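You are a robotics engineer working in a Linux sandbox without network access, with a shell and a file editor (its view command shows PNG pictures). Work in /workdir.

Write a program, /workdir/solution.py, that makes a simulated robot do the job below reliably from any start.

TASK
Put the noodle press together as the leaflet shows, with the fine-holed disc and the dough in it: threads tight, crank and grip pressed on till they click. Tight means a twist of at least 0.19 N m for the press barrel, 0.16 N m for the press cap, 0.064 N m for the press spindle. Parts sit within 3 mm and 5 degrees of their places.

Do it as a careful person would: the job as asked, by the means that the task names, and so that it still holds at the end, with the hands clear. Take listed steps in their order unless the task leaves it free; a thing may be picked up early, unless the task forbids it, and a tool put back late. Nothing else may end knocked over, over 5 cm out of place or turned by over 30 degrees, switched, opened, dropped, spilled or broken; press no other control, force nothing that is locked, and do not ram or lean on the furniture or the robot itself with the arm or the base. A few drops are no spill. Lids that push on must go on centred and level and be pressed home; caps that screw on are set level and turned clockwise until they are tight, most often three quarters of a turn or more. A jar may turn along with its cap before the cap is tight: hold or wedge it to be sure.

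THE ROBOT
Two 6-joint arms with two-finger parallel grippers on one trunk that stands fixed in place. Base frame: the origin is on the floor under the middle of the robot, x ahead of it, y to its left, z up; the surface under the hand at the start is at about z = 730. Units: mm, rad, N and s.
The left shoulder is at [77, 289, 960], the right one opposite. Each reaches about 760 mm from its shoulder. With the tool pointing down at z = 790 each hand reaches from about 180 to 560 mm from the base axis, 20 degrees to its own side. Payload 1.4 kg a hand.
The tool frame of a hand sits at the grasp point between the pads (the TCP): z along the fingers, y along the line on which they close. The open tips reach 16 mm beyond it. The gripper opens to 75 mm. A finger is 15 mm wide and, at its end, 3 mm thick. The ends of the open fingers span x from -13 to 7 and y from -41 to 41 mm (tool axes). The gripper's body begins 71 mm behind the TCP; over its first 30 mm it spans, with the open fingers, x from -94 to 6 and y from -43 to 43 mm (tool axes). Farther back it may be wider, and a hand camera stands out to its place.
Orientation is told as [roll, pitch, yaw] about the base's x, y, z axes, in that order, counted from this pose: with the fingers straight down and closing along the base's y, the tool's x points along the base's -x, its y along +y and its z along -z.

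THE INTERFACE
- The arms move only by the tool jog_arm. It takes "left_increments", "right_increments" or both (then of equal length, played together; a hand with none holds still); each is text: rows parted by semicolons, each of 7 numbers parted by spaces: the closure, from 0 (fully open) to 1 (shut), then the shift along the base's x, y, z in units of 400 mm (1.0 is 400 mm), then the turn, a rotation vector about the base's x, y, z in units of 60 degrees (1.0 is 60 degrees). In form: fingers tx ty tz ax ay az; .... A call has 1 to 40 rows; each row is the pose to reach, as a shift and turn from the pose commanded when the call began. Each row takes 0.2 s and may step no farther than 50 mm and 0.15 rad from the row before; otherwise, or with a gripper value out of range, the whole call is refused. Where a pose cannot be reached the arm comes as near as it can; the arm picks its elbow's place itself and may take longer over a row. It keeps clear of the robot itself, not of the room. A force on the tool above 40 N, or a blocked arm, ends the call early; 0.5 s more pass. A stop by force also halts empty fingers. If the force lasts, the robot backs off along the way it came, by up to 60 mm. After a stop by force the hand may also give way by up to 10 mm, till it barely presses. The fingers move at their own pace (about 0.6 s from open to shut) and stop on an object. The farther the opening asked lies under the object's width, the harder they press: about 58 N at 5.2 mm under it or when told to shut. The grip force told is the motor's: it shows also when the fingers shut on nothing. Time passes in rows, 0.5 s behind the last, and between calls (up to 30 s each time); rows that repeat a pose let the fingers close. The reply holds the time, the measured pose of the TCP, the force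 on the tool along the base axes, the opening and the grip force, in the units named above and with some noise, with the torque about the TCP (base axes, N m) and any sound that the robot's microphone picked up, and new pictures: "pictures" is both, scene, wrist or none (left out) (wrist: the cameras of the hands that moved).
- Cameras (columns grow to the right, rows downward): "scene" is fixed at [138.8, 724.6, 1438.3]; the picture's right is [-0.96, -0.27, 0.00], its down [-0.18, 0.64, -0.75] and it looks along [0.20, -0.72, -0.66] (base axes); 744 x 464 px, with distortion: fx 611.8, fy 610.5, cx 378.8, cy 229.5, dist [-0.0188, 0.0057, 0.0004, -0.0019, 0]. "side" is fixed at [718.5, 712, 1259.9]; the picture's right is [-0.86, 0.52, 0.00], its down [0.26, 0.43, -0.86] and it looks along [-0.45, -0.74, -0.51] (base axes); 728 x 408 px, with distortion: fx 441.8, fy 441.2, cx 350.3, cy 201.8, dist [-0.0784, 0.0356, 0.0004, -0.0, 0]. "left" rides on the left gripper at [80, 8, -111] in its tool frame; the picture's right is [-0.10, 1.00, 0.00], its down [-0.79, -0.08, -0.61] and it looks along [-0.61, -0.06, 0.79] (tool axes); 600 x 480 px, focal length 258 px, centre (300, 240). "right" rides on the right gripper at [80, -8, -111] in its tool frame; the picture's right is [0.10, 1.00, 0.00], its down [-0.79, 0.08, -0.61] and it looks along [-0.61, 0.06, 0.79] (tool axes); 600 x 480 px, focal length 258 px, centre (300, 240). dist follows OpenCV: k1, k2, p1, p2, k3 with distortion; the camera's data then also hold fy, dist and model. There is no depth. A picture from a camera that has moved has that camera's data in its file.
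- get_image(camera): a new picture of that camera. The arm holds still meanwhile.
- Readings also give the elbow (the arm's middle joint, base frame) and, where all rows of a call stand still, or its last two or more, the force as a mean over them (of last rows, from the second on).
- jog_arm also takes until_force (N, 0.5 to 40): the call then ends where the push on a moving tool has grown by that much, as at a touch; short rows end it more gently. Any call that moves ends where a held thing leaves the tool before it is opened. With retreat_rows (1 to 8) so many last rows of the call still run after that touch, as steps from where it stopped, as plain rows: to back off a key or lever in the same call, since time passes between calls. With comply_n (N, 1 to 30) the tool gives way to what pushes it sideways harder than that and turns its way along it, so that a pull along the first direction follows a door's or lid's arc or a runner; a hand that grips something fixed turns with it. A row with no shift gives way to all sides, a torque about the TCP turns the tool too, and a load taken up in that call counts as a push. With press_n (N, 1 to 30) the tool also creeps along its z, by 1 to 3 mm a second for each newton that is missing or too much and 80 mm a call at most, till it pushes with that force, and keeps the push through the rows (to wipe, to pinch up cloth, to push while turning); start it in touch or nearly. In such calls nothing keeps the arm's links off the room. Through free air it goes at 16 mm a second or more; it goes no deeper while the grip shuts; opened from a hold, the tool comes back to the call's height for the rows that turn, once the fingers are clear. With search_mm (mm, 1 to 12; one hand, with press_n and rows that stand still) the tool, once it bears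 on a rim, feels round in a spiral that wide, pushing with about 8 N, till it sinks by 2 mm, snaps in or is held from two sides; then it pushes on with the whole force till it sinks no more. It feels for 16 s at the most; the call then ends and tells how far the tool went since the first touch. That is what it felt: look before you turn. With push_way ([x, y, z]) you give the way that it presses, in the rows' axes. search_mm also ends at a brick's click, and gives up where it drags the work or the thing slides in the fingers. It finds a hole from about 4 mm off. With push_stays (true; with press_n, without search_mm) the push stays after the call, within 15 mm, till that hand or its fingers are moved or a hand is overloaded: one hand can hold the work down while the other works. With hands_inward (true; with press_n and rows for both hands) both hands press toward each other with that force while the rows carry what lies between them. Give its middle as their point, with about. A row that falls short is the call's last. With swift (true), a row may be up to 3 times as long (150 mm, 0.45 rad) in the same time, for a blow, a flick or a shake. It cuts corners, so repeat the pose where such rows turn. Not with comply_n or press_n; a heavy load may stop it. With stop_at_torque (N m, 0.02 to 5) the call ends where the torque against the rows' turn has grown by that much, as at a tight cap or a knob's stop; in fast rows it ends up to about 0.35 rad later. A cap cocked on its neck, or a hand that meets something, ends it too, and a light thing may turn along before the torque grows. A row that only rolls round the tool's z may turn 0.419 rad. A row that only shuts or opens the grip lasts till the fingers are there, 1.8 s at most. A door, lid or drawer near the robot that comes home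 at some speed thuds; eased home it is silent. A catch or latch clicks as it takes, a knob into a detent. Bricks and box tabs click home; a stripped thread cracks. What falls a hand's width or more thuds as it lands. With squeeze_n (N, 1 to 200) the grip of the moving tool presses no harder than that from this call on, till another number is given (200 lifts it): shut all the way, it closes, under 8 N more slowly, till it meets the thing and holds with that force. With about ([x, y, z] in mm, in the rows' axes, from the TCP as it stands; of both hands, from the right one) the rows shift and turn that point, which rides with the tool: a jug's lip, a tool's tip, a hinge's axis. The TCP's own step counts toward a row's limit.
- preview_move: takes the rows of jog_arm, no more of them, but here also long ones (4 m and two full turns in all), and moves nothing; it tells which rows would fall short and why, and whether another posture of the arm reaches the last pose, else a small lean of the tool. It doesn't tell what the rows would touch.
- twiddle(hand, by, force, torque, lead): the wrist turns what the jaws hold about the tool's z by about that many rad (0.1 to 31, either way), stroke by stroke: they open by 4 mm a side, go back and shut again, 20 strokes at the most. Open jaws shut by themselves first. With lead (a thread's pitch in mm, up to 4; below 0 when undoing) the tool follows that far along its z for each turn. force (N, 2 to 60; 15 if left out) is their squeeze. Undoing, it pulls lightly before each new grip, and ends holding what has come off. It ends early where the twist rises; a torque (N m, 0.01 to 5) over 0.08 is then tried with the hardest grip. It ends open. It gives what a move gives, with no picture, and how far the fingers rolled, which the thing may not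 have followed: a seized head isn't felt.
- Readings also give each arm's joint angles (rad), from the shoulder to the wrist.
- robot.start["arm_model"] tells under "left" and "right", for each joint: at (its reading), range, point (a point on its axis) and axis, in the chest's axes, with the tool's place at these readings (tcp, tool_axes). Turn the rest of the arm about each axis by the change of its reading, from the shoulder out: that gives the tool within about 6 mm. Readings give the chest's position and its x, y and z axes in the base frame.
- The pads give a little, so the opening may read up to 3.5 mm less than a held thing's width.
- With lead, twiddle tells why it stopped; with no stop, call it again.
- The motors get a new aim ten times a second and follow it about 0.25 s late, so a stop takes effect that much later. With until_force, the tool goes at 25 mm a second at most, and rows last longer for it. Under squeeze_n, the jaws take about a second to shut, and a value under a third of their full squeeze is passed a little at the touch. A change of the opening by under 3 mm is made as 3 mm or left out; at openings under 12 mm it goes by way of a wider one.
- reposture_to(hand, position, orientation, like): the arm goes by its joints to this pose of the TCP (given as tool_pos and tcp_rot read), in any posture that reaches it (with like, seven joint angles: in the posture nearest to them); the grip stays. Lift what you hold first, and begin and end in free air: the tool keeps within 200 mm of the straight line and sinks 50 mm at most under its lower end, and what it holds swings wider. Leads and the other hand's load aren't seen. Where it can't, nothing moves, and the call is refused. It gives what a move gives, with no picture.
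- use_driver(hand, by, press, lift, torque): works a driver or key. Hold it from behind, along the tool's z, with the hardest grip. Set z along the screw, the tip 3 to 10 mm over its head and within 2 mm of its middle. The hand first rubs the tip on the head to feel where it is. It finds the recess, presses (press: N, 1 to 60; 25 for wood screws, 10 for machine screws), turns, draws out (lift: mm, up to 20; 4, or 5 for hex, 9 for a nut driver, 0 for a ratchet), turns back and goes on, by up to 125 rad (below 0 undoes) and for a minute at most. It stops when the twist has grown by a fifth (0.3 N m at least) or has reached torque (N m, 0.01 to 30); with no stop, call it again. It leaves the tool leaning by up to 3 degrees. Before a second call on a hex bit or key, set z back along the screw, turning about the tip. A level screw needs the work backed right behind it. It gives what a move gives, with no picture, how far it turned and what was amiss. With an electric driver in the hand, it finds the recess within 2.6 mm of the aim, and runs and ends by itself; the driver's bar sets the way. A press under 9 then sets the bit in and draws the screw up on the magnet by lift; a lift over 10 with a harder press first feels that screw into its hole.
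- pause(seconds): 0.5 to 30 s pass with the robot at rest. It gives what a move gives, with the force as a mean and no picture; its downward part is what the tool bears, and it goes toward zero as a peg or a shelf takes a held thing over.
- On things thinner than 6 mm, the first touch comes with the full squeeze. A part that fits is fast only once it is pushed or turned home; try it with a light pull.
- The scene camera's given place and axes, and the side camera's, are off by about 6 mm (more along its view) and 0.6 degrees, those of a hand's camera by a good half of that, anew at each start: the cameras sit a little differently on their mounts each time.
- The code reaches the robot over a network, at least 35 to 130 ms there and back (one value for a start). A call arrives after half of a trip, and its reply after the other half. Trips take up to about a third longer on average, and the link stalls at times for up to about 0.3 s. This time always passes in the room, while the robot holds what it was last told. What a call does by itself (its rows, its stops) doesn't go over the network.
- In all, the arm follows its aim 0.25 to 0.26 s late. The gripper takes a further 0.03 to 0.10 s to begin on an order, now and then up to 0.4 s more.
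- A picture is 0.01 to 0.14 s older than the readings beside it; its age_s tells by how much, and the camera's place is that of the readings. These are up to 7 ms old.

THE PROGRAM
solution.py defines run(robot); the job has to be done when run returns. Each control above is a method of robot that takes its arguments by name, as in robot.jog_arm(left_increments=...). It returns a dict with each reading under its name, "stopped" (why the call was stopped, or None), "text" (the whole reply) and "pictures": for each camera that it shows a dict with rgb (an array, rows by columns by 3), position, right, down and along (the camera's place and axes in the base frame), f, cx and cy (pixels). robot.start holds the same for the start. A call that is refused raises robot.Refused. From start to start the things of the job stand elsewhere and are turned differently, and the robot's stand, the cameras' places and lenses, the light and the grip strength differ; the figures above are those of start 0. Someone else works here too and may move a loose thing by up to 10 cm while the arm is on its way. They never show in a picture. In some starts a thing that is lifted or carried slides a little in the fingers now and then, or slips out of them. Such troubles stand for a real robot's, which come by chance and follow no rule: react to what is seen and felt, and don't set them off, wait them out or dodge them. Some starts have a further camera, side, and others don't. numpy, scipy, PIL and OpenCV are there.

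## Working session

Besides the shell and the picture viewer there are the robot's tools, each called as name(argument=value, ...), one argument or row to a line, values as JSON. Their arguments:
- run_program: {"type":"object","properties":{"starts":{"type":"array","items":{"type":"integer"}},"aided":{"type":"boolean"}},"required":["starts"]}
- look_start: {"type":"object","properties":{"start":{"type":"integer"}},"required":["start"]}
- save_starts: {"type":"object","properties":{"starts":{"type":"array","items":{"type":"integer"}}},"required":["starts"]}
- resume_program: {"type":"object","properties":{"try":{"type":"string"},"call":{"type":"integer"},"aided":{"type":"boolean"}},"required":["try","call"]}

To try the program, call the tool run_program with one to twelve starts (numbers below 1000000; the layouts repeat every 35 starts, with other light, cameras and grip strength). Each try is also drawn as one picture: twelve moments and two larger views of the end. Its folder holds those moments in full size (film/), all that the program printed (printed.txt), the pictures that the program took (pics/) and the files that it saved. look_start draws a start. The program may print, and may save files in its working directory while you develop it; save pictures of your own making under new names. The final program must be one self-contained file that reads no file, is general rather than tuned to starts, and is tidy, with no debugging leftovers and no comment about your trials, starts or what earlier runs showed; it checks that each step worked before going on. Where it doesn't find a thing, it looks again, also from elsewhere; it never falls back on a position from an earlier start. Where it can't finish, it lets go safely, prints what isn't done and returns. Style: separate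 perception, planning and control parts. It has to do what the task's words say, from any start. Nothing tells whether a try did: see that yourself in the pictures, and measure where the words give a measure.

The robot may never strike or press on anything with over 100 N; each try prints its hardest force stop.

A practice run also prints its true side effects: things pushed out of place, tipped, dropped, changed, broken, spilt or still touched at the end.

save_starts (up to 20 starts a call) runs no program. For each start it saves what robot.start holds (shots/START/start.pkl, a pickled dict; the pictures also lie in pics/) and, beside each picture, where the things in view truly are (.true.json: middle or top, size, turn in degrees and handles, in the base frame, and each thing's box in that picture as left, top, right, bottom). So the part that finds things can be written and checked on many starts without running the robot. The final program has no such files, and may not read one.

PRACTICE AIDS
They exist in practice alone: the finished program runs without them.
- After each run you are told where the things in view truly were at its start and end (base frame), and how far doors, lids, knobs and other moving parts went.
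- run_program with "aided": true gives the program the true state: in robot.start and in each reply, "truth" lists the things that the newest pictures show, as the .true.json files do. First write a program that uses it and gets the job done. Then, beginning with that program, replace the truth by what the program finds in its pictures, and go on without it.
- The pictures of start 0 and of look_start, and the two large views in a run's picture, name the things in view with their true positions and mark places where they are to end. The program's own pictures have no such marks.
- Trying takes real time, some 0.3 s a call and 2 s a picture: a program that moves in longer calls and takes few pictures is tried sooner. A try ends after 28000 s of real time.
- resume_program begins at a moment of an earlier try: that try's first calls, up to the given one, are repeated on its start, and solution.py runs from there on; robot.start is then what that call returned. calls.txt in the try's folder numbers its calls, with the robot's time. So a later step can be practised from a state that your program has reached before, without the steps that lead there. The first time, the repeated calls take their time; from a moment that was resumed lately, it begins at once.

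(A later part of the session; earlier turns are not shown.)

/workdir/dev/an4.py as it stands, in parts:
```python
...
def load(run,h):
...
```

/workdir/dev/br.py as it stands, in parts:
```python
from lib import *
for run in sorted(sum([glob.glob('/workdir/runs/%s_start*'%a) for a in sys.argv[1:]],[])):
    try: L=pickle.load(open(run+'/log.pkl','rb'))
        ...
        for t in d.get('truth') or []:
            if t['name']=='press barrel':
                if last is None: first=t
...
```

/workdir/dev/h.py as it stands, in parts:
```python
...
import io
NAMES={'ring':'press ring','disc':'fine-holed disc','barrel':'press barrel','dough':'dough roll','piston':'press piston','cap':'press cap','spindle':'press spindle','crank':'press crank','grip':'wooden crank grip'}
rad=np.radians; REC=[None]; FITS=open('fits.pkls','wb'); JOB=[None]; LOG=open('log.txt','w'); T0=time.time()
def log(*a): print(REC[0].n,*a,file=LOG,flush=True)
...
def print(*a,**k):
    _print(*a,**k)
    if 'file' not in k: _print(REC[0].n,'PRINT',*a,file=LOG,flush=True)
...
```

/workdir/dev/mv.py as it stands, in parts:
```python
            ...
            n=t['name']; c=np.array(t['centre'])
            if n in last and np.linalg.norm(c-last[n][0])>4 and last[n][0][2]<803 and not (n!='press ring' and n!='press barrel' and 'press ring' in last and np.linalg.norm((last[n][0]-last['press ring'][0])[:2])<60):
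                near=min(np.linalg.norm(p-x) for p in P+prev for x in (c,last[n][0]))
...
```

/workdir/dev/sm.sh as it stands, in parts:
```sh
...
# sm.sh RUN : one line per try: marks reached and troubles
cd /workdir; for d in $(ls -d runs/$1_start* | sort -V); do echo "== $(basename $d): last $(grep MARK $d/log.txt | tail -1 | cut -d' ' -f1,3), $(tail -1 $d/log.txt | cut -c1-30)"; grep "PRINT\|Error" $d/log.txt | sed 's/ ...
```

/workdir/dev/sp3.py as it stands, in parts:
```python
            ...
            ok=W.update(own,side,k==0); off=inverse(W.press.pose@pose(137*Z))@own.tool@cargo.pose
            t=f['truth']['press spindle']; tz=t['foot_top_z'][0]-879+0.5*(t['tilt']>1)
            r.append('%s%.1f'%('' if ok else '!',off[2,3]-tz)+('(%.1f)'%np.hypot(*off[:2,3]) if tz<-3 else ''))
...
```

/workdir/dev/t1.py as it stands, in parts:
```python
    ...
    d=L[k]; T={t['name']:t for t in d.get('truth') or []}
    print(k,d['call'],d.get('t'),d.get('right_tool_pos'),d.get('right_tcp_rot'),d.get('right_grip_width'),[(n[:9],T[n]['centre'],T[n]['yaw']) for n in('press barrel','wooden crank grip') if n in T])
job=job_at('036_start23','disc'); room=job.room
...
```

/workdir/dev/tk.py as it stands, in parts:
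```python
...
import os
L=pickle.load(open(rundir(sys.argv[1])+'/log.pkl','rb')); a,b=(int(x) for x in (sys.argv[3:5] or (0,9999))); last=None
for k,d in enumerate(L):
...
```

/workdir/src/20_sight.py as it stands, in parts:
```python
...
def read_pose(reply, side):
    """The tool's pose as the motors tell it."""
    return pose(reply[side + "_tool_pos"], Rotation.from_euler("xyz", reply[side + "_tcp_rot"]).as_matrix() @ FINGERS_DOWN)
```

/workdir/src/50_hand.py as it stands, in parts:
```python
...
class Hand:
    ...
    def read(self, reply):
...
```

```bash
cd /workdir/dev && cat > sl.py <<'EOF'
from lib import *
import re
NAMES={'ring':'press ring','disc':'fine-holed disc','barrel':'press barrel','dough':'dough roll','piston':'press piston','cap':'press cap','spindle':'press spindle','crank':'press crank','grip':'wooden crank grip'}
for run in sorted(sum([glob.glob('/workdir/runs/%s_start*'%a) for a in sys.argv[1:]],[])):
    try: T=open(run+'/log.txt').read(); S=re.findall(r'^(\d+) PRINT.*the (\w+) slipped out',T,re.M)
    except Exception: continue
    if not S: continue
    L=pickle.load(open(run+'/log.pkl','rb'))
    for n,name in S:
        n=int(n); d=L[min(n,len(L)-1)]; side=re.search(r'^%d PRINT.*the (left|right) hand'%n,T,re.M).group(1)
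        before=[t for e in L[:n] for t in e.get('truth') or [] if t['name']==NAMES[name]][-1]
        after=[t for e in L[n:n+40] for t in e.get('truth') or [] if t['name']==NAMES[name]]
        a=after[-1] if after else None
        print(run.split('/')[-1].replace('_start','_'),n,name,'tool',np.round(d[side+'_tool_pos']).astype(int).tolist(),'->',a and (np.round(a['centre']).astype(int).tolist(),'tilt',a['tilt']))
EOF
python3 sl.py 02? 03? 042
```

```text
033_22 302 piston tool [339, 30, 857] -> ([327, 58, 754], 'tilt', 0)
033_22 726 crank tool [448, -288, 800] -> ([450, -308, 764], 'tilt', 0)
033_4 355 piston tool [576, 98, 837] -> ([557, 60, 754], 'tilt', 0)
033_4 408 piston tool [350, -161, 961] -> ([339, -58, 754], 'tilt', 0)
035_21 51 ring tool [388, -88, 874] -> ([397, -36, 751], 'tilt', 0)
035_21 328 dough tool [307, -212, 936] -> ([308, -208, 789], 'tilt', 0)
035_21 435 piston tool [602, 40, 813] -> ([614, 119, 749], 'tilt', 23)
036_24 284 dough tool [536, -17, 824] -> ([531, -19, 783], 'tilt', 0)
036_24 337 dough tool [525, -26, 812] -> ([520, -26, 783], 'tilt', 0)
036_24 682 crank tool [448, -389, 878] -> ([456, -391, 760], 'tilt', 7)
036_3 106 barrel tool [389, -73, 902] -> ([422, -3, 767], 'tilt', 90)
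036_3 406 piston tool [293, 13, 851] -> ([263, 41, 754], 'tilt', 0)
036_3 495 cap tool [490, -177, 865] -> ([504, -174, 757], 'tilt', 0)
036_3 763 crank tool [397, -295, 803] -> ([398, -306, 764], 'tilt', 0)
036_31 49 ring tool [459, -138, 799] -> ([455, -93, 751], 'tilt', 0)
036_8 612 grip tool [329, -370, 795] -> ([323, -376, 753], 'tilt', 87)
042_350 227 piston tool [446, 184, 841] -> ([418, 225, 754], 'tilt', 0)
042_350 280 piston tool [416, 223, 804] -> ([414, 224, 754], 'tilt', 0)
042_355 403 cap tool [458, -433, 907] -> ([464, -426, 871], 'tilt', 0)
042_362 352 cap tool [378, -116, 878] -> ([370, -77, 765], 'tilt', 19)
042_362 407 cap tool [481, 94, 802] -> ([460, 35, 757], 'tilt', 0)
042_366 124 barrel tool [403, -74, 886] -> ([404, 11, 797], 'tilt', 0)
```

```bash
cd /workdir && cat src/30_find.py
```

```text
# =============================================================================
# Perception: finding the parts
# =============================================================================

YELLOW, RED, PLAIN = np.eye(3)
UPRIGHT, UPSIDE_DOWN, ON_SIDE, ON_FLANK = np.eye(3), turn(np.pi * X), turn(np.pi / 2 * Y), turn(np.pi / 2 * X)


@dataclass
class Rest:
    """A way for a part to lie: its axes, how many headings differ, how unusual it is, and what it lies on."""

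    axes: np.ndarray
    headings: int = 1
    oddity: float = 0.0
    support: str = None
    height: float = 0.0

    def shape(self, name):
        return SHAPES[name].joined(SHAPES[self.support], pose(-self.height * Z)) if self.support else SHAPES[name]

    def poses(self, shape):
        """The shape's poses with its middle over the origin."""
        axes = turn(np.linspace(0, 2 * np.pi, self.headings, endpoint=False)[:, None] * Z) @ self.axes
        lowest = (shape.corners @ self.axes.T)[:, 2].min()
        return pose(-(axes @ shape.middle) * [1, 1, 0] - lowest * Z, axes)


# The colours of each part, and its ways to lie.
LOOKS = {
    "ring": (YELLOW + RED, [Rest(UPRIGHT, 36)]),
    "press": (YELLOW + RED, [Rest(UPRIGHT, 36)]),
    "barrel": (YELLOW, [Rest(ON_SIDE, 24), Rest(UPRIGHT)]),
    "dough": (YELLOW, [Rest(UPRIGHT), Rest(ON_SIDE, 24)]),
    "cap": (YELLOW, [Rest(UPRIGHT), Rest(UPSIDE_DOWN, oddity=0.1)]),
    "piston": (YELLOW, [Rest(UPRIGHT), Rest(UPSIDE_DOWN, oddity=0.1)]),
    "disc": (YELLOW, [Rest(UPRIGHT, support="post", height=10), Rest(UPRIGHT, oddity=0.1)]),
    "grip": (RED, [Rest(ON_SIDE, 24), Rest(UPRIGHT, oddity=0.1)]),
    "spindle": (PLAIN, [Rest(UPRIGHT, 24, support="block"), Rest(ON_SIDE, 36, 0.15)]),
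    "crank": (PLAIN, [Rest(UPRIGHT, 36, support="bar", height=8), Rest(UPRIGHT, 36, 0.15), Rest(ON_FLANK, 36, 0.15), Rest(ON_FLANK.T, 36, 0.15)]),
}


@dataclass
class Sighting(Thing):
    """A place where a part may be."""

    name: str
    rest: Rest
    tilted: bool = False
    score: float = 0.0

    @property
    def support(self):
        return self.rest.support and Thing(SHAPES[self.rest.support], self.pose @ pose(-self.rest.height * Z))

    def overlaps(self, other):
        points = place(inverse(other.pose) @ self.pose, self.shape.probes[0])
        return np.linalg.norm(self.middle - other.middle) < 18 or np.mean(other.shape.distance(points) < 0) > 0.04


def floor_height(local, spread=0.0):
    """The height of the board or the table under points; both in the board's frame."""
    return np.where(np.all(np.abs(local[..., :2]) < BOARD_HALF + np.asarray(spread)[..., None], -1), 0.0, TABLE_TOP - BOARD_TOP)


class Volume:
    """The space over the workplace, carved by pictures: how surely each cell holds something of each colour."""

    CELL = 3.5
    LOW, HIGH = np.array([-250.0, -490.0, -14.0]), np.array([330.0, 490.0, 130.0])

    def __init__(self, board_pose, shots):
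        self.board_pose = board_pose
        self.random = np.random.default_rng(0)
        lines = [np.arange(a, b, self.CELL, dtype=np.float32) for a, b in zip(self.LOW, self.HIGH)]
        self.cells = np.stack(np.meshgrid(*lines, indexing="ij"), -1)
        slices = self.cells.reshape(len(self.cells), -1, 3)
        tallies = np.zeros(slices.shape[:2] + (6,), np.float32)
        for shot in shots:
            materials = shot.materials()
            for points, tally in zip(slices, tallies):
                self._vote(shot, materials, points, tally)
        self.filled = np.empty_like(self.cells)
        for filled, tally in zip(self.filled.reshape(slices.shape), tallies):
            filled[:] = ramp(tally[:, :3] / (tally[:, [4, 4, 5]] + 0.1), 0.25, 0.7) * ramp(tally[:, 3:4] / (tally[:, 4:5] + 0.1), 0.4, 0.05)

    def _vote(self, shot, materials, points, tally):
        """Adds what a shot shows at points to their tally: yellow, red, plain, empty, all votes, and those that could be plain."""
        camera = (inverse(self.board_pose) @ shot.camera).astype(np.float32)
        live = np.flatnonzero((tally[:, 3] < 2.5) & ((points - camera[:3, 3]) @ camera[:3, 2] > 40))
        pixels = shot.project(points[live], camera)
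        seen = shot.sees(pixels)
        rays = points[live[seen]] - camera[:3, 3]
        yellow, red, table, board = sample(materials, pixels[seen]).T
        over_board = floor_height(camera[:3, 3] + rays * camera[2, 3] / np.maximum(-rays[:, 2:], 1e-3), -4.0) == 0
        empty = np.where(over_board, board, np.maximum(board, table))
        plain = (1 - yellow) * (1 - red) * (1 - empty)
        weight = 300 / np.maximum(np.linalg.norm(rays, axis=1), 200)
        tally[live[seen]] += weight[:, None] * np.c_[yellow, red, plain * over_board, empty, np.ones(len(rays)), np.where(over_board, 1, 1 - plain)]

    def clear(self, thing, margin=5.0):
        """Empties the cells that a known thing accounts for."""
        shape, where = thing.shape, inverse(self.board_pose) @ thing.pose
        near = np.argwhere(self.filled.any(-1))
        points = place(inverse(where), self.cells[tuple(near.T)])
        close = shape.distance(points) < margin + 22
        near, points = near[close], points[close]
        planes = ConvexHull(shape.corners).equations
        inside = (points @ planes[:, :3].T + planes[:, 3]).max(1) < margin
        self.filled[tuple(near[inside].T)] = 0

    def _scores(self, grid, shape, poses, order):
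        def mean(some, points):
            return ndimage.map_coordinates(grid, np.moveaxis((place(some, points) - self.LOW) / self.CELL, -1, 0), order=order).mean(-1)

        inner, shell = shape.probes
        return np.concatenate([mean(some, inner) - 0.8 * mean(some, shell) for some in np.array_split(poses, len(poses) // 500 + 1)])

    def _refine(self, grid, shape, where, free):
        """Climbs from a pose to the best one near it: on its level, or else free to tilt and rise."""
        spread = np.array([4, 4, 4, 0.2, 0.2, 0.15] if free else [3, 3, 0, 0, 0, 0.08])
        for scale in np.geomspace(1.0, 0.15, 14 if free else 6):
            steps = np.vstack([np.zeros(6), self.random.normal(0, scale * spread, (80, 6))])
            middle = place(where, shape.middle[None])[0]
            poses = pose(middle + steps[:, :3], turn(steps[:, 3:])) @ pose(-middle) @ where
            corners = place(poses, shape.corners)
            sunk = (floor_height(corners, -3.0) - corners[..., 2]).max(-1)
            scores = self._scores(grid, shape, poses, 1) - 0.02 * free * np.maximum(np.abs(sunk) - 1.5, 0)
            where = poses[scores.argmax()]
        return scores.max(), where

    def sightings(self, name, count, fallen):
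        """The likeliest ways for a part to lie at each of count places; one that has fallen may lean on anything."""
        colour, rests = LOOKS[name]
        grid = np.minimum(self.filled @ colour.astype(np.float32), 1)
        spots = self.cells[::2, ::2, 0][ndimage.maximum_filter(grid[:, :, :14].max(2), 3)[::2, ::2] > 0.5]
        spots[:, 2] = floor_height(spots)
        shapes = [rest.shape(name) for rest in rests]
        origins = [rest.poses(shape) for rest, shape in zip(rests, shapes)]
        scores = [np.array([self._scores(grid, shape, shifted(origin, spots), 0) for origin in poses])
                  for shape, poses in zip(shapes, origins)]
        best = np.max([each.max(0) - rest.oddity for each, rest in zip(scores, rests)], 0)
        out = []
        for _ in range(count):
            if best.max(initial=0) < 0.15:
                break
            near = np.linalg.norm(spots - spots[best.argmax()], axis=1) < max(SHAPES[name].radius, 30)
            best[near] = 0
            for rest, shape, poses, each in zip(rests, shapes, origins, scores):
                k, spot = np.unravel_index(np.where(near, each, -1).argmax(), each.shape)
                overhangs = np.any(np.abs(spots[spot, :2]) > BOARD_HALF - 0.4 * shape.radius)
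                for tilted in (False, True) if (overhangs or fallen) and not rest.support else (False,):
                    score, where = self._refine(grid, shape, shifted(poses[k], spots[spot]), tilted)
                    out.append(Sighting(shape, self.board_pose @ where, name, rest, tilted, score - rest.oddity - 0.07 * tilted))
        return out


def resting_belief(thing, shift=8.0, spin=0.15, tilt=0.008):
    """A belief about a thing that rests on something, which is the less level the greater tilt is."""
    return Belief(thing.shape, thing.pose, [shift, shift, max(1.5, 25 * tilt), tilt, tilt, spin], pose(thing.middle))


def nearest_shots(thing, shots, count):
    """The nearest shots that show a thing."""
    def distance(shot):
        ahead = (thing.middle - shot.camera[:3, 3]) @ shot.camera[:3, 2] > 40
        share = shot.sees(shot.project(place(thing.pose, thing.shape.corners))).mean()
        return np.linalg.norm(thing.middle - shot.camera[:3, 3]) / share ** 2 if ahead and share > 0.5 else np.inf

    return sorted((shot for shot in shots if distance(shot) < np.inf), key=distance)[:count]


def end_for_end(thing):
    """The pose of a long part that lies the other way round."""
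    long_axis = thing.pose[:3, np.ptp(thing.shape.corners, axis=0).argmax()]
    across = np.cross(long_axis, np.cross(Z, long_axis)) if abs(long_axis[2]) < 0.99 else X
    return turned(thing.pose, np.pi * unit(across), thing.middle)


def confirm(sighting, shots):
    """Lays a sighting on the edges in the shots, and adds to its score how well they agree."""
    shots = nearest_shots(sighting, shots, 4)
    options = [sighting.pose] + [end_for_end(sighting)] * (sighting.name == "crank" or sighting.rest.axes is ON_SIDE and sighting.name in ("grip", "spindle"))
    beliefs = [resting_belief(Thing(sighting.shape, where), 3, 0.1, 0.2 if sighting.tilted else 0.008) for where in options]
    for belief in beliefs:
        fit_shapes([belief], shots, (5, 2.5), shakes=0.7)
    best = max(beliefs, key=lambda belief: belief.match)
    sighting.pose, sighting.score = best.pose, sighting.score + best.match


def find_parts(board_pose, shots, wanted, known=()):
    """Sightings for the wanted parts (a name may come several times) that agree with each other and with known things."""
    volume, wanted, chosen = Volume(board_pose, shots), list(wanted), []
    for thing in known:
        volume.clear(thing)
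    for least in (1.3, 1.0, 0.75):
        candidates = []
        for name in dict.fromkeys(wanted):
            found = volume.sightings(name, 2 + wanted.count(name), bool(known))
            top = max([sighting.score for sighting in found], default=0)
            candidates += [sighting for sighting in found if sighting.score > top - 0.25]
        for sighting in candidates:
            confirm(sighting, shots)
        for sighting in sorted(candidates, key=lambda sighting: -sighting.score):
            if sighting.name in wanted and sighting.score > least and not any(sighting.overlaps(other) for other in chosen):
                wanted.remove(sighting.name)
                chosen.append(sighting)
                volume.clear(sighting)
    return chosen
```

```bash
cd /workdir; wc -l src/*; cat src/70_job.py
```

```text
    16 src/00_head.py
   201 src/10_geometry.py
   210 src/15_shapes.py
   344 src/20_sight.py
   152 src/25_fit.py
   210 src/30_find.py
    41 src/32_tell.py
   134 src/34_follow.py
   215 src/40_room.py
   302 src/42_grasps.py
    55 src/44_views.py
   232 src/46_steps.py
   161 src/50_hand.py
   192 src/60_mover.py
    87 src/62_scout.py
   324 src/64_fitter.py
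   114 src/70_job.py
  2990 total
# =============================================================================
# The job
# =============================================================================

class Job:
    """Goes through the leaflet's steps, and looks round anew whenever one of them goes wrong."""

    ATTEMPTS = 6

    def __init__(self, robot):
        calibration = Calibration(robot.start)
        self.room = Room(calibration)
        self.grasps = GraspPlanner(self.room)
        self.sites = SitePlanner(self.room, self.grasps)
        self.mover = Mover(robot, calibration, self.room, self.grasps)
        self.scout = Scout(self.mover, calibration)
        self.fitter = Fitter(self.mover, self.scout, self.sites)
        self.steps, self.site = list(STEPS), None

    def run(self):
        try:
            self.find_things(self.steps, shots=self.scout.first_survey())
            self.carry_on()
            print("The noodle press is put together.")
        except Exception as trouble:
            print("Giving up: %s. Not done: %s." % (trouble, ", ".join(step.name for step in self.steps) or "nothing"))
            self.tidy_up()

    def carry_on(self):
        while self.steps:
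            self.insist(self.steps[0])
            self.steps.pop(0)
        self.mover.park(*SIDES)

    def tidy_up(self):
        try:
            self.mover.free_hands()
        except Exception as trouble:
            print("While letting go:", trouble)

    def find_things(self, steps, maybe=None, shots=None):
        """Finds the press and the parts for these steps; the one named maybe need not be found."""
        names = ["ring"] + [step.name for step in steps]
        for _ in range(3):
            missing = [name for name in self.scout.take_stock(shots or self.scout.survey(), names) if name != maybe]
            if not missing:
                return
            shots = None
        raise Trouble("the %s is nowhere to be seen" % " and the ".join(missing))

    def insist(self, step):
        for attempt in range(self.ATTEMPTS):
            try:
                if attempt:
                    self.recover(step)
                return self.do(step)
            except Exception as trouble:
                print("Trouble with the %s: %s." % (step.name, trouble))
        raise Trouble("the %s could not be put on" % step.name)

    def recover(self, step):
        """Frees the hands and looks round. If the step's part lies nowhere else, it is taken to be on the press."""
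        fitter, things, name = self.fitter, self.room.things, step.name
        self.mover.free_hands()
        self.site = None
        if name in fitter.places and fitter.bears(step):
            return self.find_things(self.steps[1:])
        self.find_things(self.steps, name)
        if name in things and np.linalg.norm((things[name].middle - fitter.ring.pose[:3, 3])[:2]) > 20:
            fitter.note(name, None)
        else:
            things.pop(name, None)
            guess = at_height(places_for(step, fitter.places)[0], step.entry if step.thread else step.seat)
            fitter.note(name, fitter.places.get(name, guess))

    def do(self, step):
        if step.name not in self.fitter.places:
            self.prepare(step)
            self.fitter.set_on(step)
        elif step.thread or step.clicks:
            self.clear_round_press()
        self.fitter.secure(step)

    def prepare(self, step):
        """Makes room for the work and, as long as it is bare, brings the ring to where the step can be done."""
        ring = self.fitter.ring
        if "barrel" in self.fitter.places:
            return self.clear_round_press()
        self.site = self.clear_site() if self.site is None else self.site
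        where = self.sites.spot_for_disc(self.site) if step.name == "disc" else self.site
        distance, angle = gap(where, ring.pose)
        if distance > 14 or angle > 0.14:
            self.mover.shift("ring", [self.grasps.stand("ring", where)])

    def clear_site(self):
        """Clears the best site that can be cleared, and returns it."""
        for site, in_the_way in self.sites.sites(STEPS[1:])[:5]:
            with suppress(NoWay):
                for name in self.sites.clearing_order(in_the_way):
                    self.mover.shift(name, self.sites.stands_aside(name, site))
                return site
        raise Trouble("there is no room for the work")

    def clear_round_press(self):
        """Moves the loose parts out of the press's work space, as far as that can be done."""
        site = self.fitter.ring.pose
        for name in self.sites.intruders(site):
            if name in LOOSE:
                with suppress(NoWay):
                    self.mover.shift(name, self.sites.stands_aside(name, site))


def run(robot):
    Job(robot).run()
```

```bash
cd /workdir; cat src/64_fitter.py
```

```text
# =============================================================================
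# Control: fitting parts to the press
# =============================================================================

class Fitter:
    """Sets parts on the press, screws or presses them home, and checks them."""

    HOVER = 3.0

    def __init__(self, mover, scout, sites):
        self.mover, self.scout, self.sites = mover, scout, sites
        self.room, self.hands = mover.room, mover.hands
        self.places, self.clicked = {}, set()

    @property
    def ring(self):
        return self.room.things["ring"]

    def note(self, name, where):
        """Records where a part is on the press (in the ring's frame), or with None that it is not on it."""
        self.places = {other: at for other, at in {**self.places, name: where}.items() if at is not None}
        self.ring.shape = press_shape(self.places)

    def without(self, name):
        """The press without one of its parts."""
        return Thing(press_shape({other: where for other, where in self.places.items() if other != name}), self.ring.pose)

    # ---- setting on

    def set_on(self, step):
        """Brings the step's part into the press's mouth, as the other hand's camera looks on from the side."""
        self.ring.pose = at_height(self.ring.pose, BOARD_TOP)
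        ends = self.sites.end_stands(step, self.ring.pose, self.places)
        hand, transfer = self.mover.fetch(step.name, ends)
        plan = self.sites.hovering(step, transfer, ends, hand.opening, hand.cargo)
        if plan is None:
            raise Trouble("the %s sits so askew in the fingers that its place is out of reach" % step.name)
        home, side = inverse(self.ring.pose) @ plan[0], other_side(hand.side)
        self.mover.travel(hand, plan[1])
        self.scout.look_at(*step.scene(plan[0]), [side], WATCH_DIP, swing_way(hand.pose))
        watch = Watch(hand.cargo, self.ring, step.mouth)
        for twist in (0, 0, -0.07, 0.07):
            self._align(step, hand, watch, home @ pose(rotation=turn(twist * Z)))
            if self._enter(step, hand, watch, home):
                break
            self.mover.draw_off(hand, shifted(hand.pose, (step.mouth + 20 - self._height(hand)) * Z))
        else:
            raise Trouble("the %s does not go in" % step.name)
        self.mover.give_way(side)
        self._leave(step, hand, home)
        self.mover.park(hand.side, side)

    def _height(self, hand):
        """How high the cargo's underside is over the ring's."""
        return (inverse(self.ring.pose) @ hand.pose @ hand.cargo.pose)[2, 3]

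    def _tool_for(self, hand, home, height):
        """The tool's pose that has the cargo at a height over its home."""
        where = self.ring.pose @ at_height(home, height)
        if PARTS[hand.cargo.name].round:
            where = unspun(where, hand.pose @ hand.cargo.pose)
        return where @ inverse(hand.cargo.pose)

    def _offset(self, step, hand, watch, home, anew=False):
        """The cargo's pose from the press's mouth, as both hands' cameras show it."""
        for wide in (True,) if anew else (False, True):
            if watch.update(hand.shot(), self.hands[other_side(hand.side)].shot(), wide):
                return inverse(self.ring.pose @ at_height(home, step.mouth)) @ hand.pose @ hand.cargo.pose
        raise Trouble("the %s or the press is not to be seen" % step.name)

    def _align(self, step, hand, watch, home):
        """Brings the cargo, and the fingertips if they are lower, to hover just over the mouth."""
        for attempt in range(8):
            off = self._offset(step, hand, watch, home, attempt == 0)
            tips = place(inverse(hand.cargo.pose), np.vstack(finger_pieces(hand.opening)[:2]))
            hover, aside = self.HOVER - min(tips[:, 2].min(), 0), np.hypot(*off[:2, 3])
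            if aside < 0.7 + 0.12 * attempt and abs(off[2, 3] - hover - 0.5) < 2.5:
                return
            hand.settle(self._tool_for(hand, home, step.mouth + hover + 2.5 * (attempt == 0)), hand.cargo.pose[:3, 3])
            self.mover.check(hand)
        if aside > 2.5:
            raise Trouble("the %s cannot be brought over its place" % step.name)

    def _enter(self, step, hand, watch, home):
        """Lets the cargo down a little way, and tells whether it is in the mouth."""
        depth = min(step.mouth - step.entry, 6)
        if depth <= 0:
            return True
        self.mover.move(hand, shifted(hand.pose, (step.mouth - depth - 4 - self._height(hand)) * Z), 3.5, touch=True, rest=2)
        off = self._offset(step, hand, watch, home)
        return off[2, 3] < -0.45 * depth and np.hypot(*off[:2, 3]) < max(3, -0.7 * off[2, 3])

    def _leave(self, step, hand, home):
        """Does what the hand can do for a part in the mouth, and lets it go."""
        if step.entry < step.mouth - 8 and not step.clicks:
            self.mover.draw_off(hand, self._tool_for(hand, home, step.entry), 5)
        self.note(step.name, at_height(home, step.entry if step.thread else step.seat))
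        hand.cargo = None
        if step.clicks:
            self._press_home(step, hand)
        self.mover.let_go(hand, hand.hold.width + PARTS[step.name].leeway)

    def _press_home(self, step, hand):
        """Pushes the gripped part down, harder and harder, till it clicks; off the axis, the handle is held."""
        foot = place(inverse(hand.pose), self._foot(step)[None])
        holder = self._grip_press(HOLDER, HANDLE) if step.name == "grip" else None
        anchor, start = hand.q, place(hand.pose, foot)[0]
        for force in np.arange(6, 31, 3):
            now = place(hand.pose, foot)[0]
            anchor = anchor + 0.6 * (hand.chain.ik(shifted(hand.pose, (start - now) * [1, 1, 0])) - hand.joints)
            sunk = hand.chain.ik(shifted(hand.pose, (start - now)[2] * Z)) - hand.joints
            done = hand.push(anchor - sunk, -force * Z, now)["stopped"] or step.name in self.clicked
            if hand.heard_click:
                self.clicked.add(step.name)
            if done:
                break
        hand.relax()
        if holder:
            self.mover.let_go(holder)

    # ---- making fast

    def secure(self, step):
        """Makes the step's part fast, and checks that it sits in its place."""
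        if step.thread:
            self.screw(step)
        if step.clicks and step.name not in self.clicked:
            self.press_again(step)
        if step.name == "grip":
            self.tighten_up()
        if self.seated(step):
            return
        if step.name == "disc":
            self.sweep_in()
        if not self.seated(step):
            raise Trouble("the %s does not sit in its place" % step.name)

    def press_again(self, step):
        """Takes a new hold of a part that is on the press but has not clicked, and presses it home."""
        self.mover.park(HOLDER)
        hand = self._grip_press(TURNER, PARTS[step.name], self.places[step.name])
        self._press_home(step, hand)
        self.mover.let_go(hand)
        if step.name not in self.clicked:
            raise Trouble("the %s does not click" % step.name)

    def sweep_in(self):
        """Closes the fingertips just over the ring's rim, from several sides, to sweep in a disc that lies on it."""
        self.ring.pose = at_height(self.ring.pose, BOARD_TOP)
        for side, hold, grasp in self.sites.rim_holds():
            hand = self.hands[side]
            self.mover.park(other_side(side))
            self.mover.approach(hand, "ring", RIM, hold, grasp)
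            start = hand.pose
            for rise in np.arange(1.5, 12, 1.5):
                hand.set_jaws(50.5, RIM.squeeze)
                if hand.opening < 57:
                    break
                hand.set_jaws(70)
                self.mover.move(hand, shifted(start, rise * Z), 1.0)
            self.mover.let_go(hand)

    def _grip_press(self, side, part, frame=np.eye(4)):
        """Grips the press where it stands, by one of a part's holds, whose frame is given in the ring's."""
        hand, before = self.hands[side], self.ring.pose
        for _ in range(3):
            self.ring.pose = at_height(self.ring.pose, BOARD_TOP)
            score, hold, grasp = self.sites.press_hold(side, part, frame, self.hands[other_side(side)].posture)
            if np.isfinite(score):
                with suppress(Moved):
                    self.mover.grip(hand, "ring", part, hold, grasp)
                    self.ring.pose = self.ring.pose if side == TURNER else before
                    return hand
        raise Trouble("the %s hand cannot take hold of the press" % side)

    def tighten_up(self):
        """Twists the crank's hub, and with it all threads, for pressing on the crank may have eased the spindle."""
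        self.mover.park(TURNER)
        holder = self._grip_press(HOLDER, HANDLE)
        hand = self._grip_press(TURNER, PARTS["crank"], self.places["crank"])
        start = hand.pose
        tight = self._wring(hand, max(step.thread.proof for step in STEPS if step.thread), 1.6)
        moved = turn((heading(hand.pose[:3, 1]) - heading(start[:3, 1]) + 0.02) * Z)
        for name in ("spindle", "crank", "grip"):
            self.note(name, pose(rotation=moved) @ self.places[name])
        self.mover.let_go(hand)
        self.mover.let_go(holder)
        if not tight:
            raise Trouble("the spindle does not become tight again")

    def screw(self, step):
        """Turns the step's part, stroke by stroke, till it is tight; the other hand holds the handle."""
        thread, hand = step.thread, self.hands[TURNER]
        self.mover.park(TURNER)
        holder = self._grip_press(HOLDER, HANDLE)
        first, last = self.sites.stroke(thread.hold, self._foot(step), holder.posture)

        def tool(yaw):
            return pose(self._foot(step)) @ thread.hold.grasps(np.array([yaw]))[0]

        def yaw_now():
            return (first + last) / 2 + wrap(heading(-hand.pose[:3, 0]) - (first + last) / 2)

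        self.mover.travel(hand, withdrawn(tool(first), thread.clear), FULL_OPENING)
        self._follow_press(hand.shot(), 24)
        self.mover.move(hand, withdrawn(tool(first), thread.clear), 8)
        hand.hold, left = thread.hold, 2 * np.pi * (2 + 1.5 * (step.entry - step.seat) / thread.pitch)
        while left > 0:
            self._follow_press(hand.shot())
            self.mover.move(hand, tool(first), 10)
            if hand.hindered and first - last > 1:
                first -= 0.25
                continue
            hand.set_jaws(0, thread.squeeze, 1)
            if abs(hand.opening + 1 - thread.hold.width) > 3:
                raise Trouble("the jaws closed to %.0f mm on the %s" % (hand.opening, step.name))
            sink = min(thread.pitch * (first - last) / (2 * np.pi), self.places[step.name][2, 3] - step.seat)
            reply = hand.swing(self._foot(step), last - yaw_now(), sink, touch=True, rest=1, stop_at_torque=1.15 * thread.twist)
            left -= max(first - yaw_now(), 0.7)
            if hand.hindered:
                last = min(last + 0.25, first - 0.8)
            stopped = reply["stopped"] or ""
            if "torque" in stopped:
                if self._wring(hand, thread.proof, min(yaw_now() - last, 0.4)):
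                    break
            elif stopped and "left the tool" not in stopped:
                self.mover.check(hand)
            hand.set_jaws(FULL_OPENING if "left the tool" in stopped else thread.hold.jaws)
            self.note(step.name, shifted(self.places[step.name], -sink * (first - yaw_now()) / (first - last) * Z))
            hand.follow(hand.chain.ik(np.array([tool(yaw) for yaw in np.linspace(yaw_now(), first, 16)])), swift=True)
            if hand.reply["stopped"]:
                self.mover.check(hand)
            first = min(first, yaw_now() - 0.2) if hand.hindered else first
        else:
            raise Trouble("the %s does not become tight" % step.name)
        self.note(step.name, at_height(self.places[step.name], step.seat))
        if step.name == "spindle":
            hand.set_jaws(thread.hold.jaws + 16)
            self._read_square(step, hand, [tool(yaw) for yaw in np.linspace(first, last, 5)[1:-1]])
        self.mover.let_go(hand)
        self.mover.let_go(holder)

    def _foot(self, step):
        """The middle of the underside of the step's part, which is on the press."""
        return (self.ring.pose @ self.places[step.name])[:3, 3]

    def _follow_press(self, shot, reach=10):
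        """Finds anew where the press stands, from above."""
        top = self.ring.shape.corners[:, 2].max()
        belief = find_press(Thing(self.ring.shape, at_height(self.ring.pose, BOARD_TOP)), shot, top, reach=reach)
        if belief.match < 0.5:
            raise Trouble("the press is not to be seen")
        self.ring.pose = levelled(belief.pose, top)

    def _read_square(self, step, hand, tools):
        """Notes how the square on the spindle's head stands, as it looks from these poses of the open hand."""
        turns = []
        for tool in tools:
            hand.follow(self.room.steps(hand.side, [hand.joints, hand.chain.ik(tool)]))
            self.mover.check(hand)
            shot = hand.shot()
            self._follow_press(shot)
            turns.append(np.exp(4j * square_heading(pose(self._foot(step)), shot)[0]))
        turns = np.array(turns)
        agreeing = turns[np.abs(np.angle(turns / turns.sum())) <= max(0.3, np.median(np.abs(np.angle(turns / turns.sum()))))]
        self.note(step.name, upright(step.seat * Z, np.angle(agreeing.sum()) / 4 - heading(self.ring.pose[:3, 0])))

    def _wring(self, hand, proof, angle):
        """Grips hard and turns in short steps, the more firmly the less it yields, by an angle at most.

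        Tells whether the twist grew to proof.
        """
        hand.set_jaws(0)
        ahead = 0.055
        while angle > 0 and ahead < 0.2:
            before = hand.pose
            hand.swing(self.ring.pose[:3, 3], -ahead, touch=True, rest=2)
            self.mover.check(hand)
            if hand.torque[2] > proof:
                return True
            gained = gap(before, hand.pose)[1]
            angle, ahead = angle - gained, ahead + 0.015 * (gained < 0.025)
        return False

    # ---- checking

    def seated(self, step):
        """Whether the step's part is seen in its place; for the dough, which is lost in the dark barrel, whether it is gone in."""
        if step.name == "dough":
            return self.inspect(step, step.entry, 15) is None
        off = self.inspect(step, self.places[step.name][2, 3], 10)
        return off is not None and np.abs(off[:3, 3]).max() < 3.5 and angle_between(off[:3, 2], Z) < np.radians(5)

    def bears(self, step):
        """Whether the step's part is plainly seen on the press, at whatever height."""
        with suppress(Trouble):
            return step.name != "dough" and self.inspect(step, (step.entry + step.seat) / 2, 15) is not None
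        return False

    def inspect(self, step, height, reach):
        """Looks from two sides for the step's part within reach of a height. Returns its pose from its home, or None."""
        home, below = at_height(self.places[step.name], step.seat), self.without(step.name)
        top = step.seat + SHAPES[step.name].corners[:, 2].max()
        inside = step.name in ("disc", "dough", "piston")
        size = 0 if inside else min(top / 2, 60)
        point = (self.ring.pose @ at_height(home, top - size))[:3, 3]
        self.mover.park(HOLDER)
        shots = [self.scout.look_at(point, size + 25, [TURNER], 1.25 if inside else 0.8)]
        self.mover.park(TURNER)
        shots.append(self.scout.look_at(point, size + 25, SIDES, 1.0 if inside else 0.45, point - shots[0].camera[:3, 3]))
        whole = find_press(self.ring, shots[0], top)
        register(shots[1], Thing(whole.shape, whole.pose), 24)
        press = press_belief(Thing(below.shape, whole.pose), top, 2)
        part = Belief(SHAPES[step.name], whole.pose @ at_height(home, height), [1.2, 1.2, 4, 0.04, 0.04, 0.2 if step.name == "crank" else 0.01])
        scan_shape(part, shots, np.outer(np.arange(-reach, reach + 0.1), [0, 0, 1, 0, 0, 0]), [(press.shape, press.pose)])
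        fit_shapes([part, press], shots, (5, 3, 2), shakes=[0, 1.5])
        if press.match < 0.5:
            raise Trouble("the press is not where it was")
        self.ring.pose = levelled(press.pose, top)
        if part.match < step.likeness:
            return None
        found = inverse(press.pose) @ part.pose
        self.note(step.name, upright(at_height(home, found[2, 3])[:3, 3], heading(found[:3, 0])))
        return inverse(home) @ found
```

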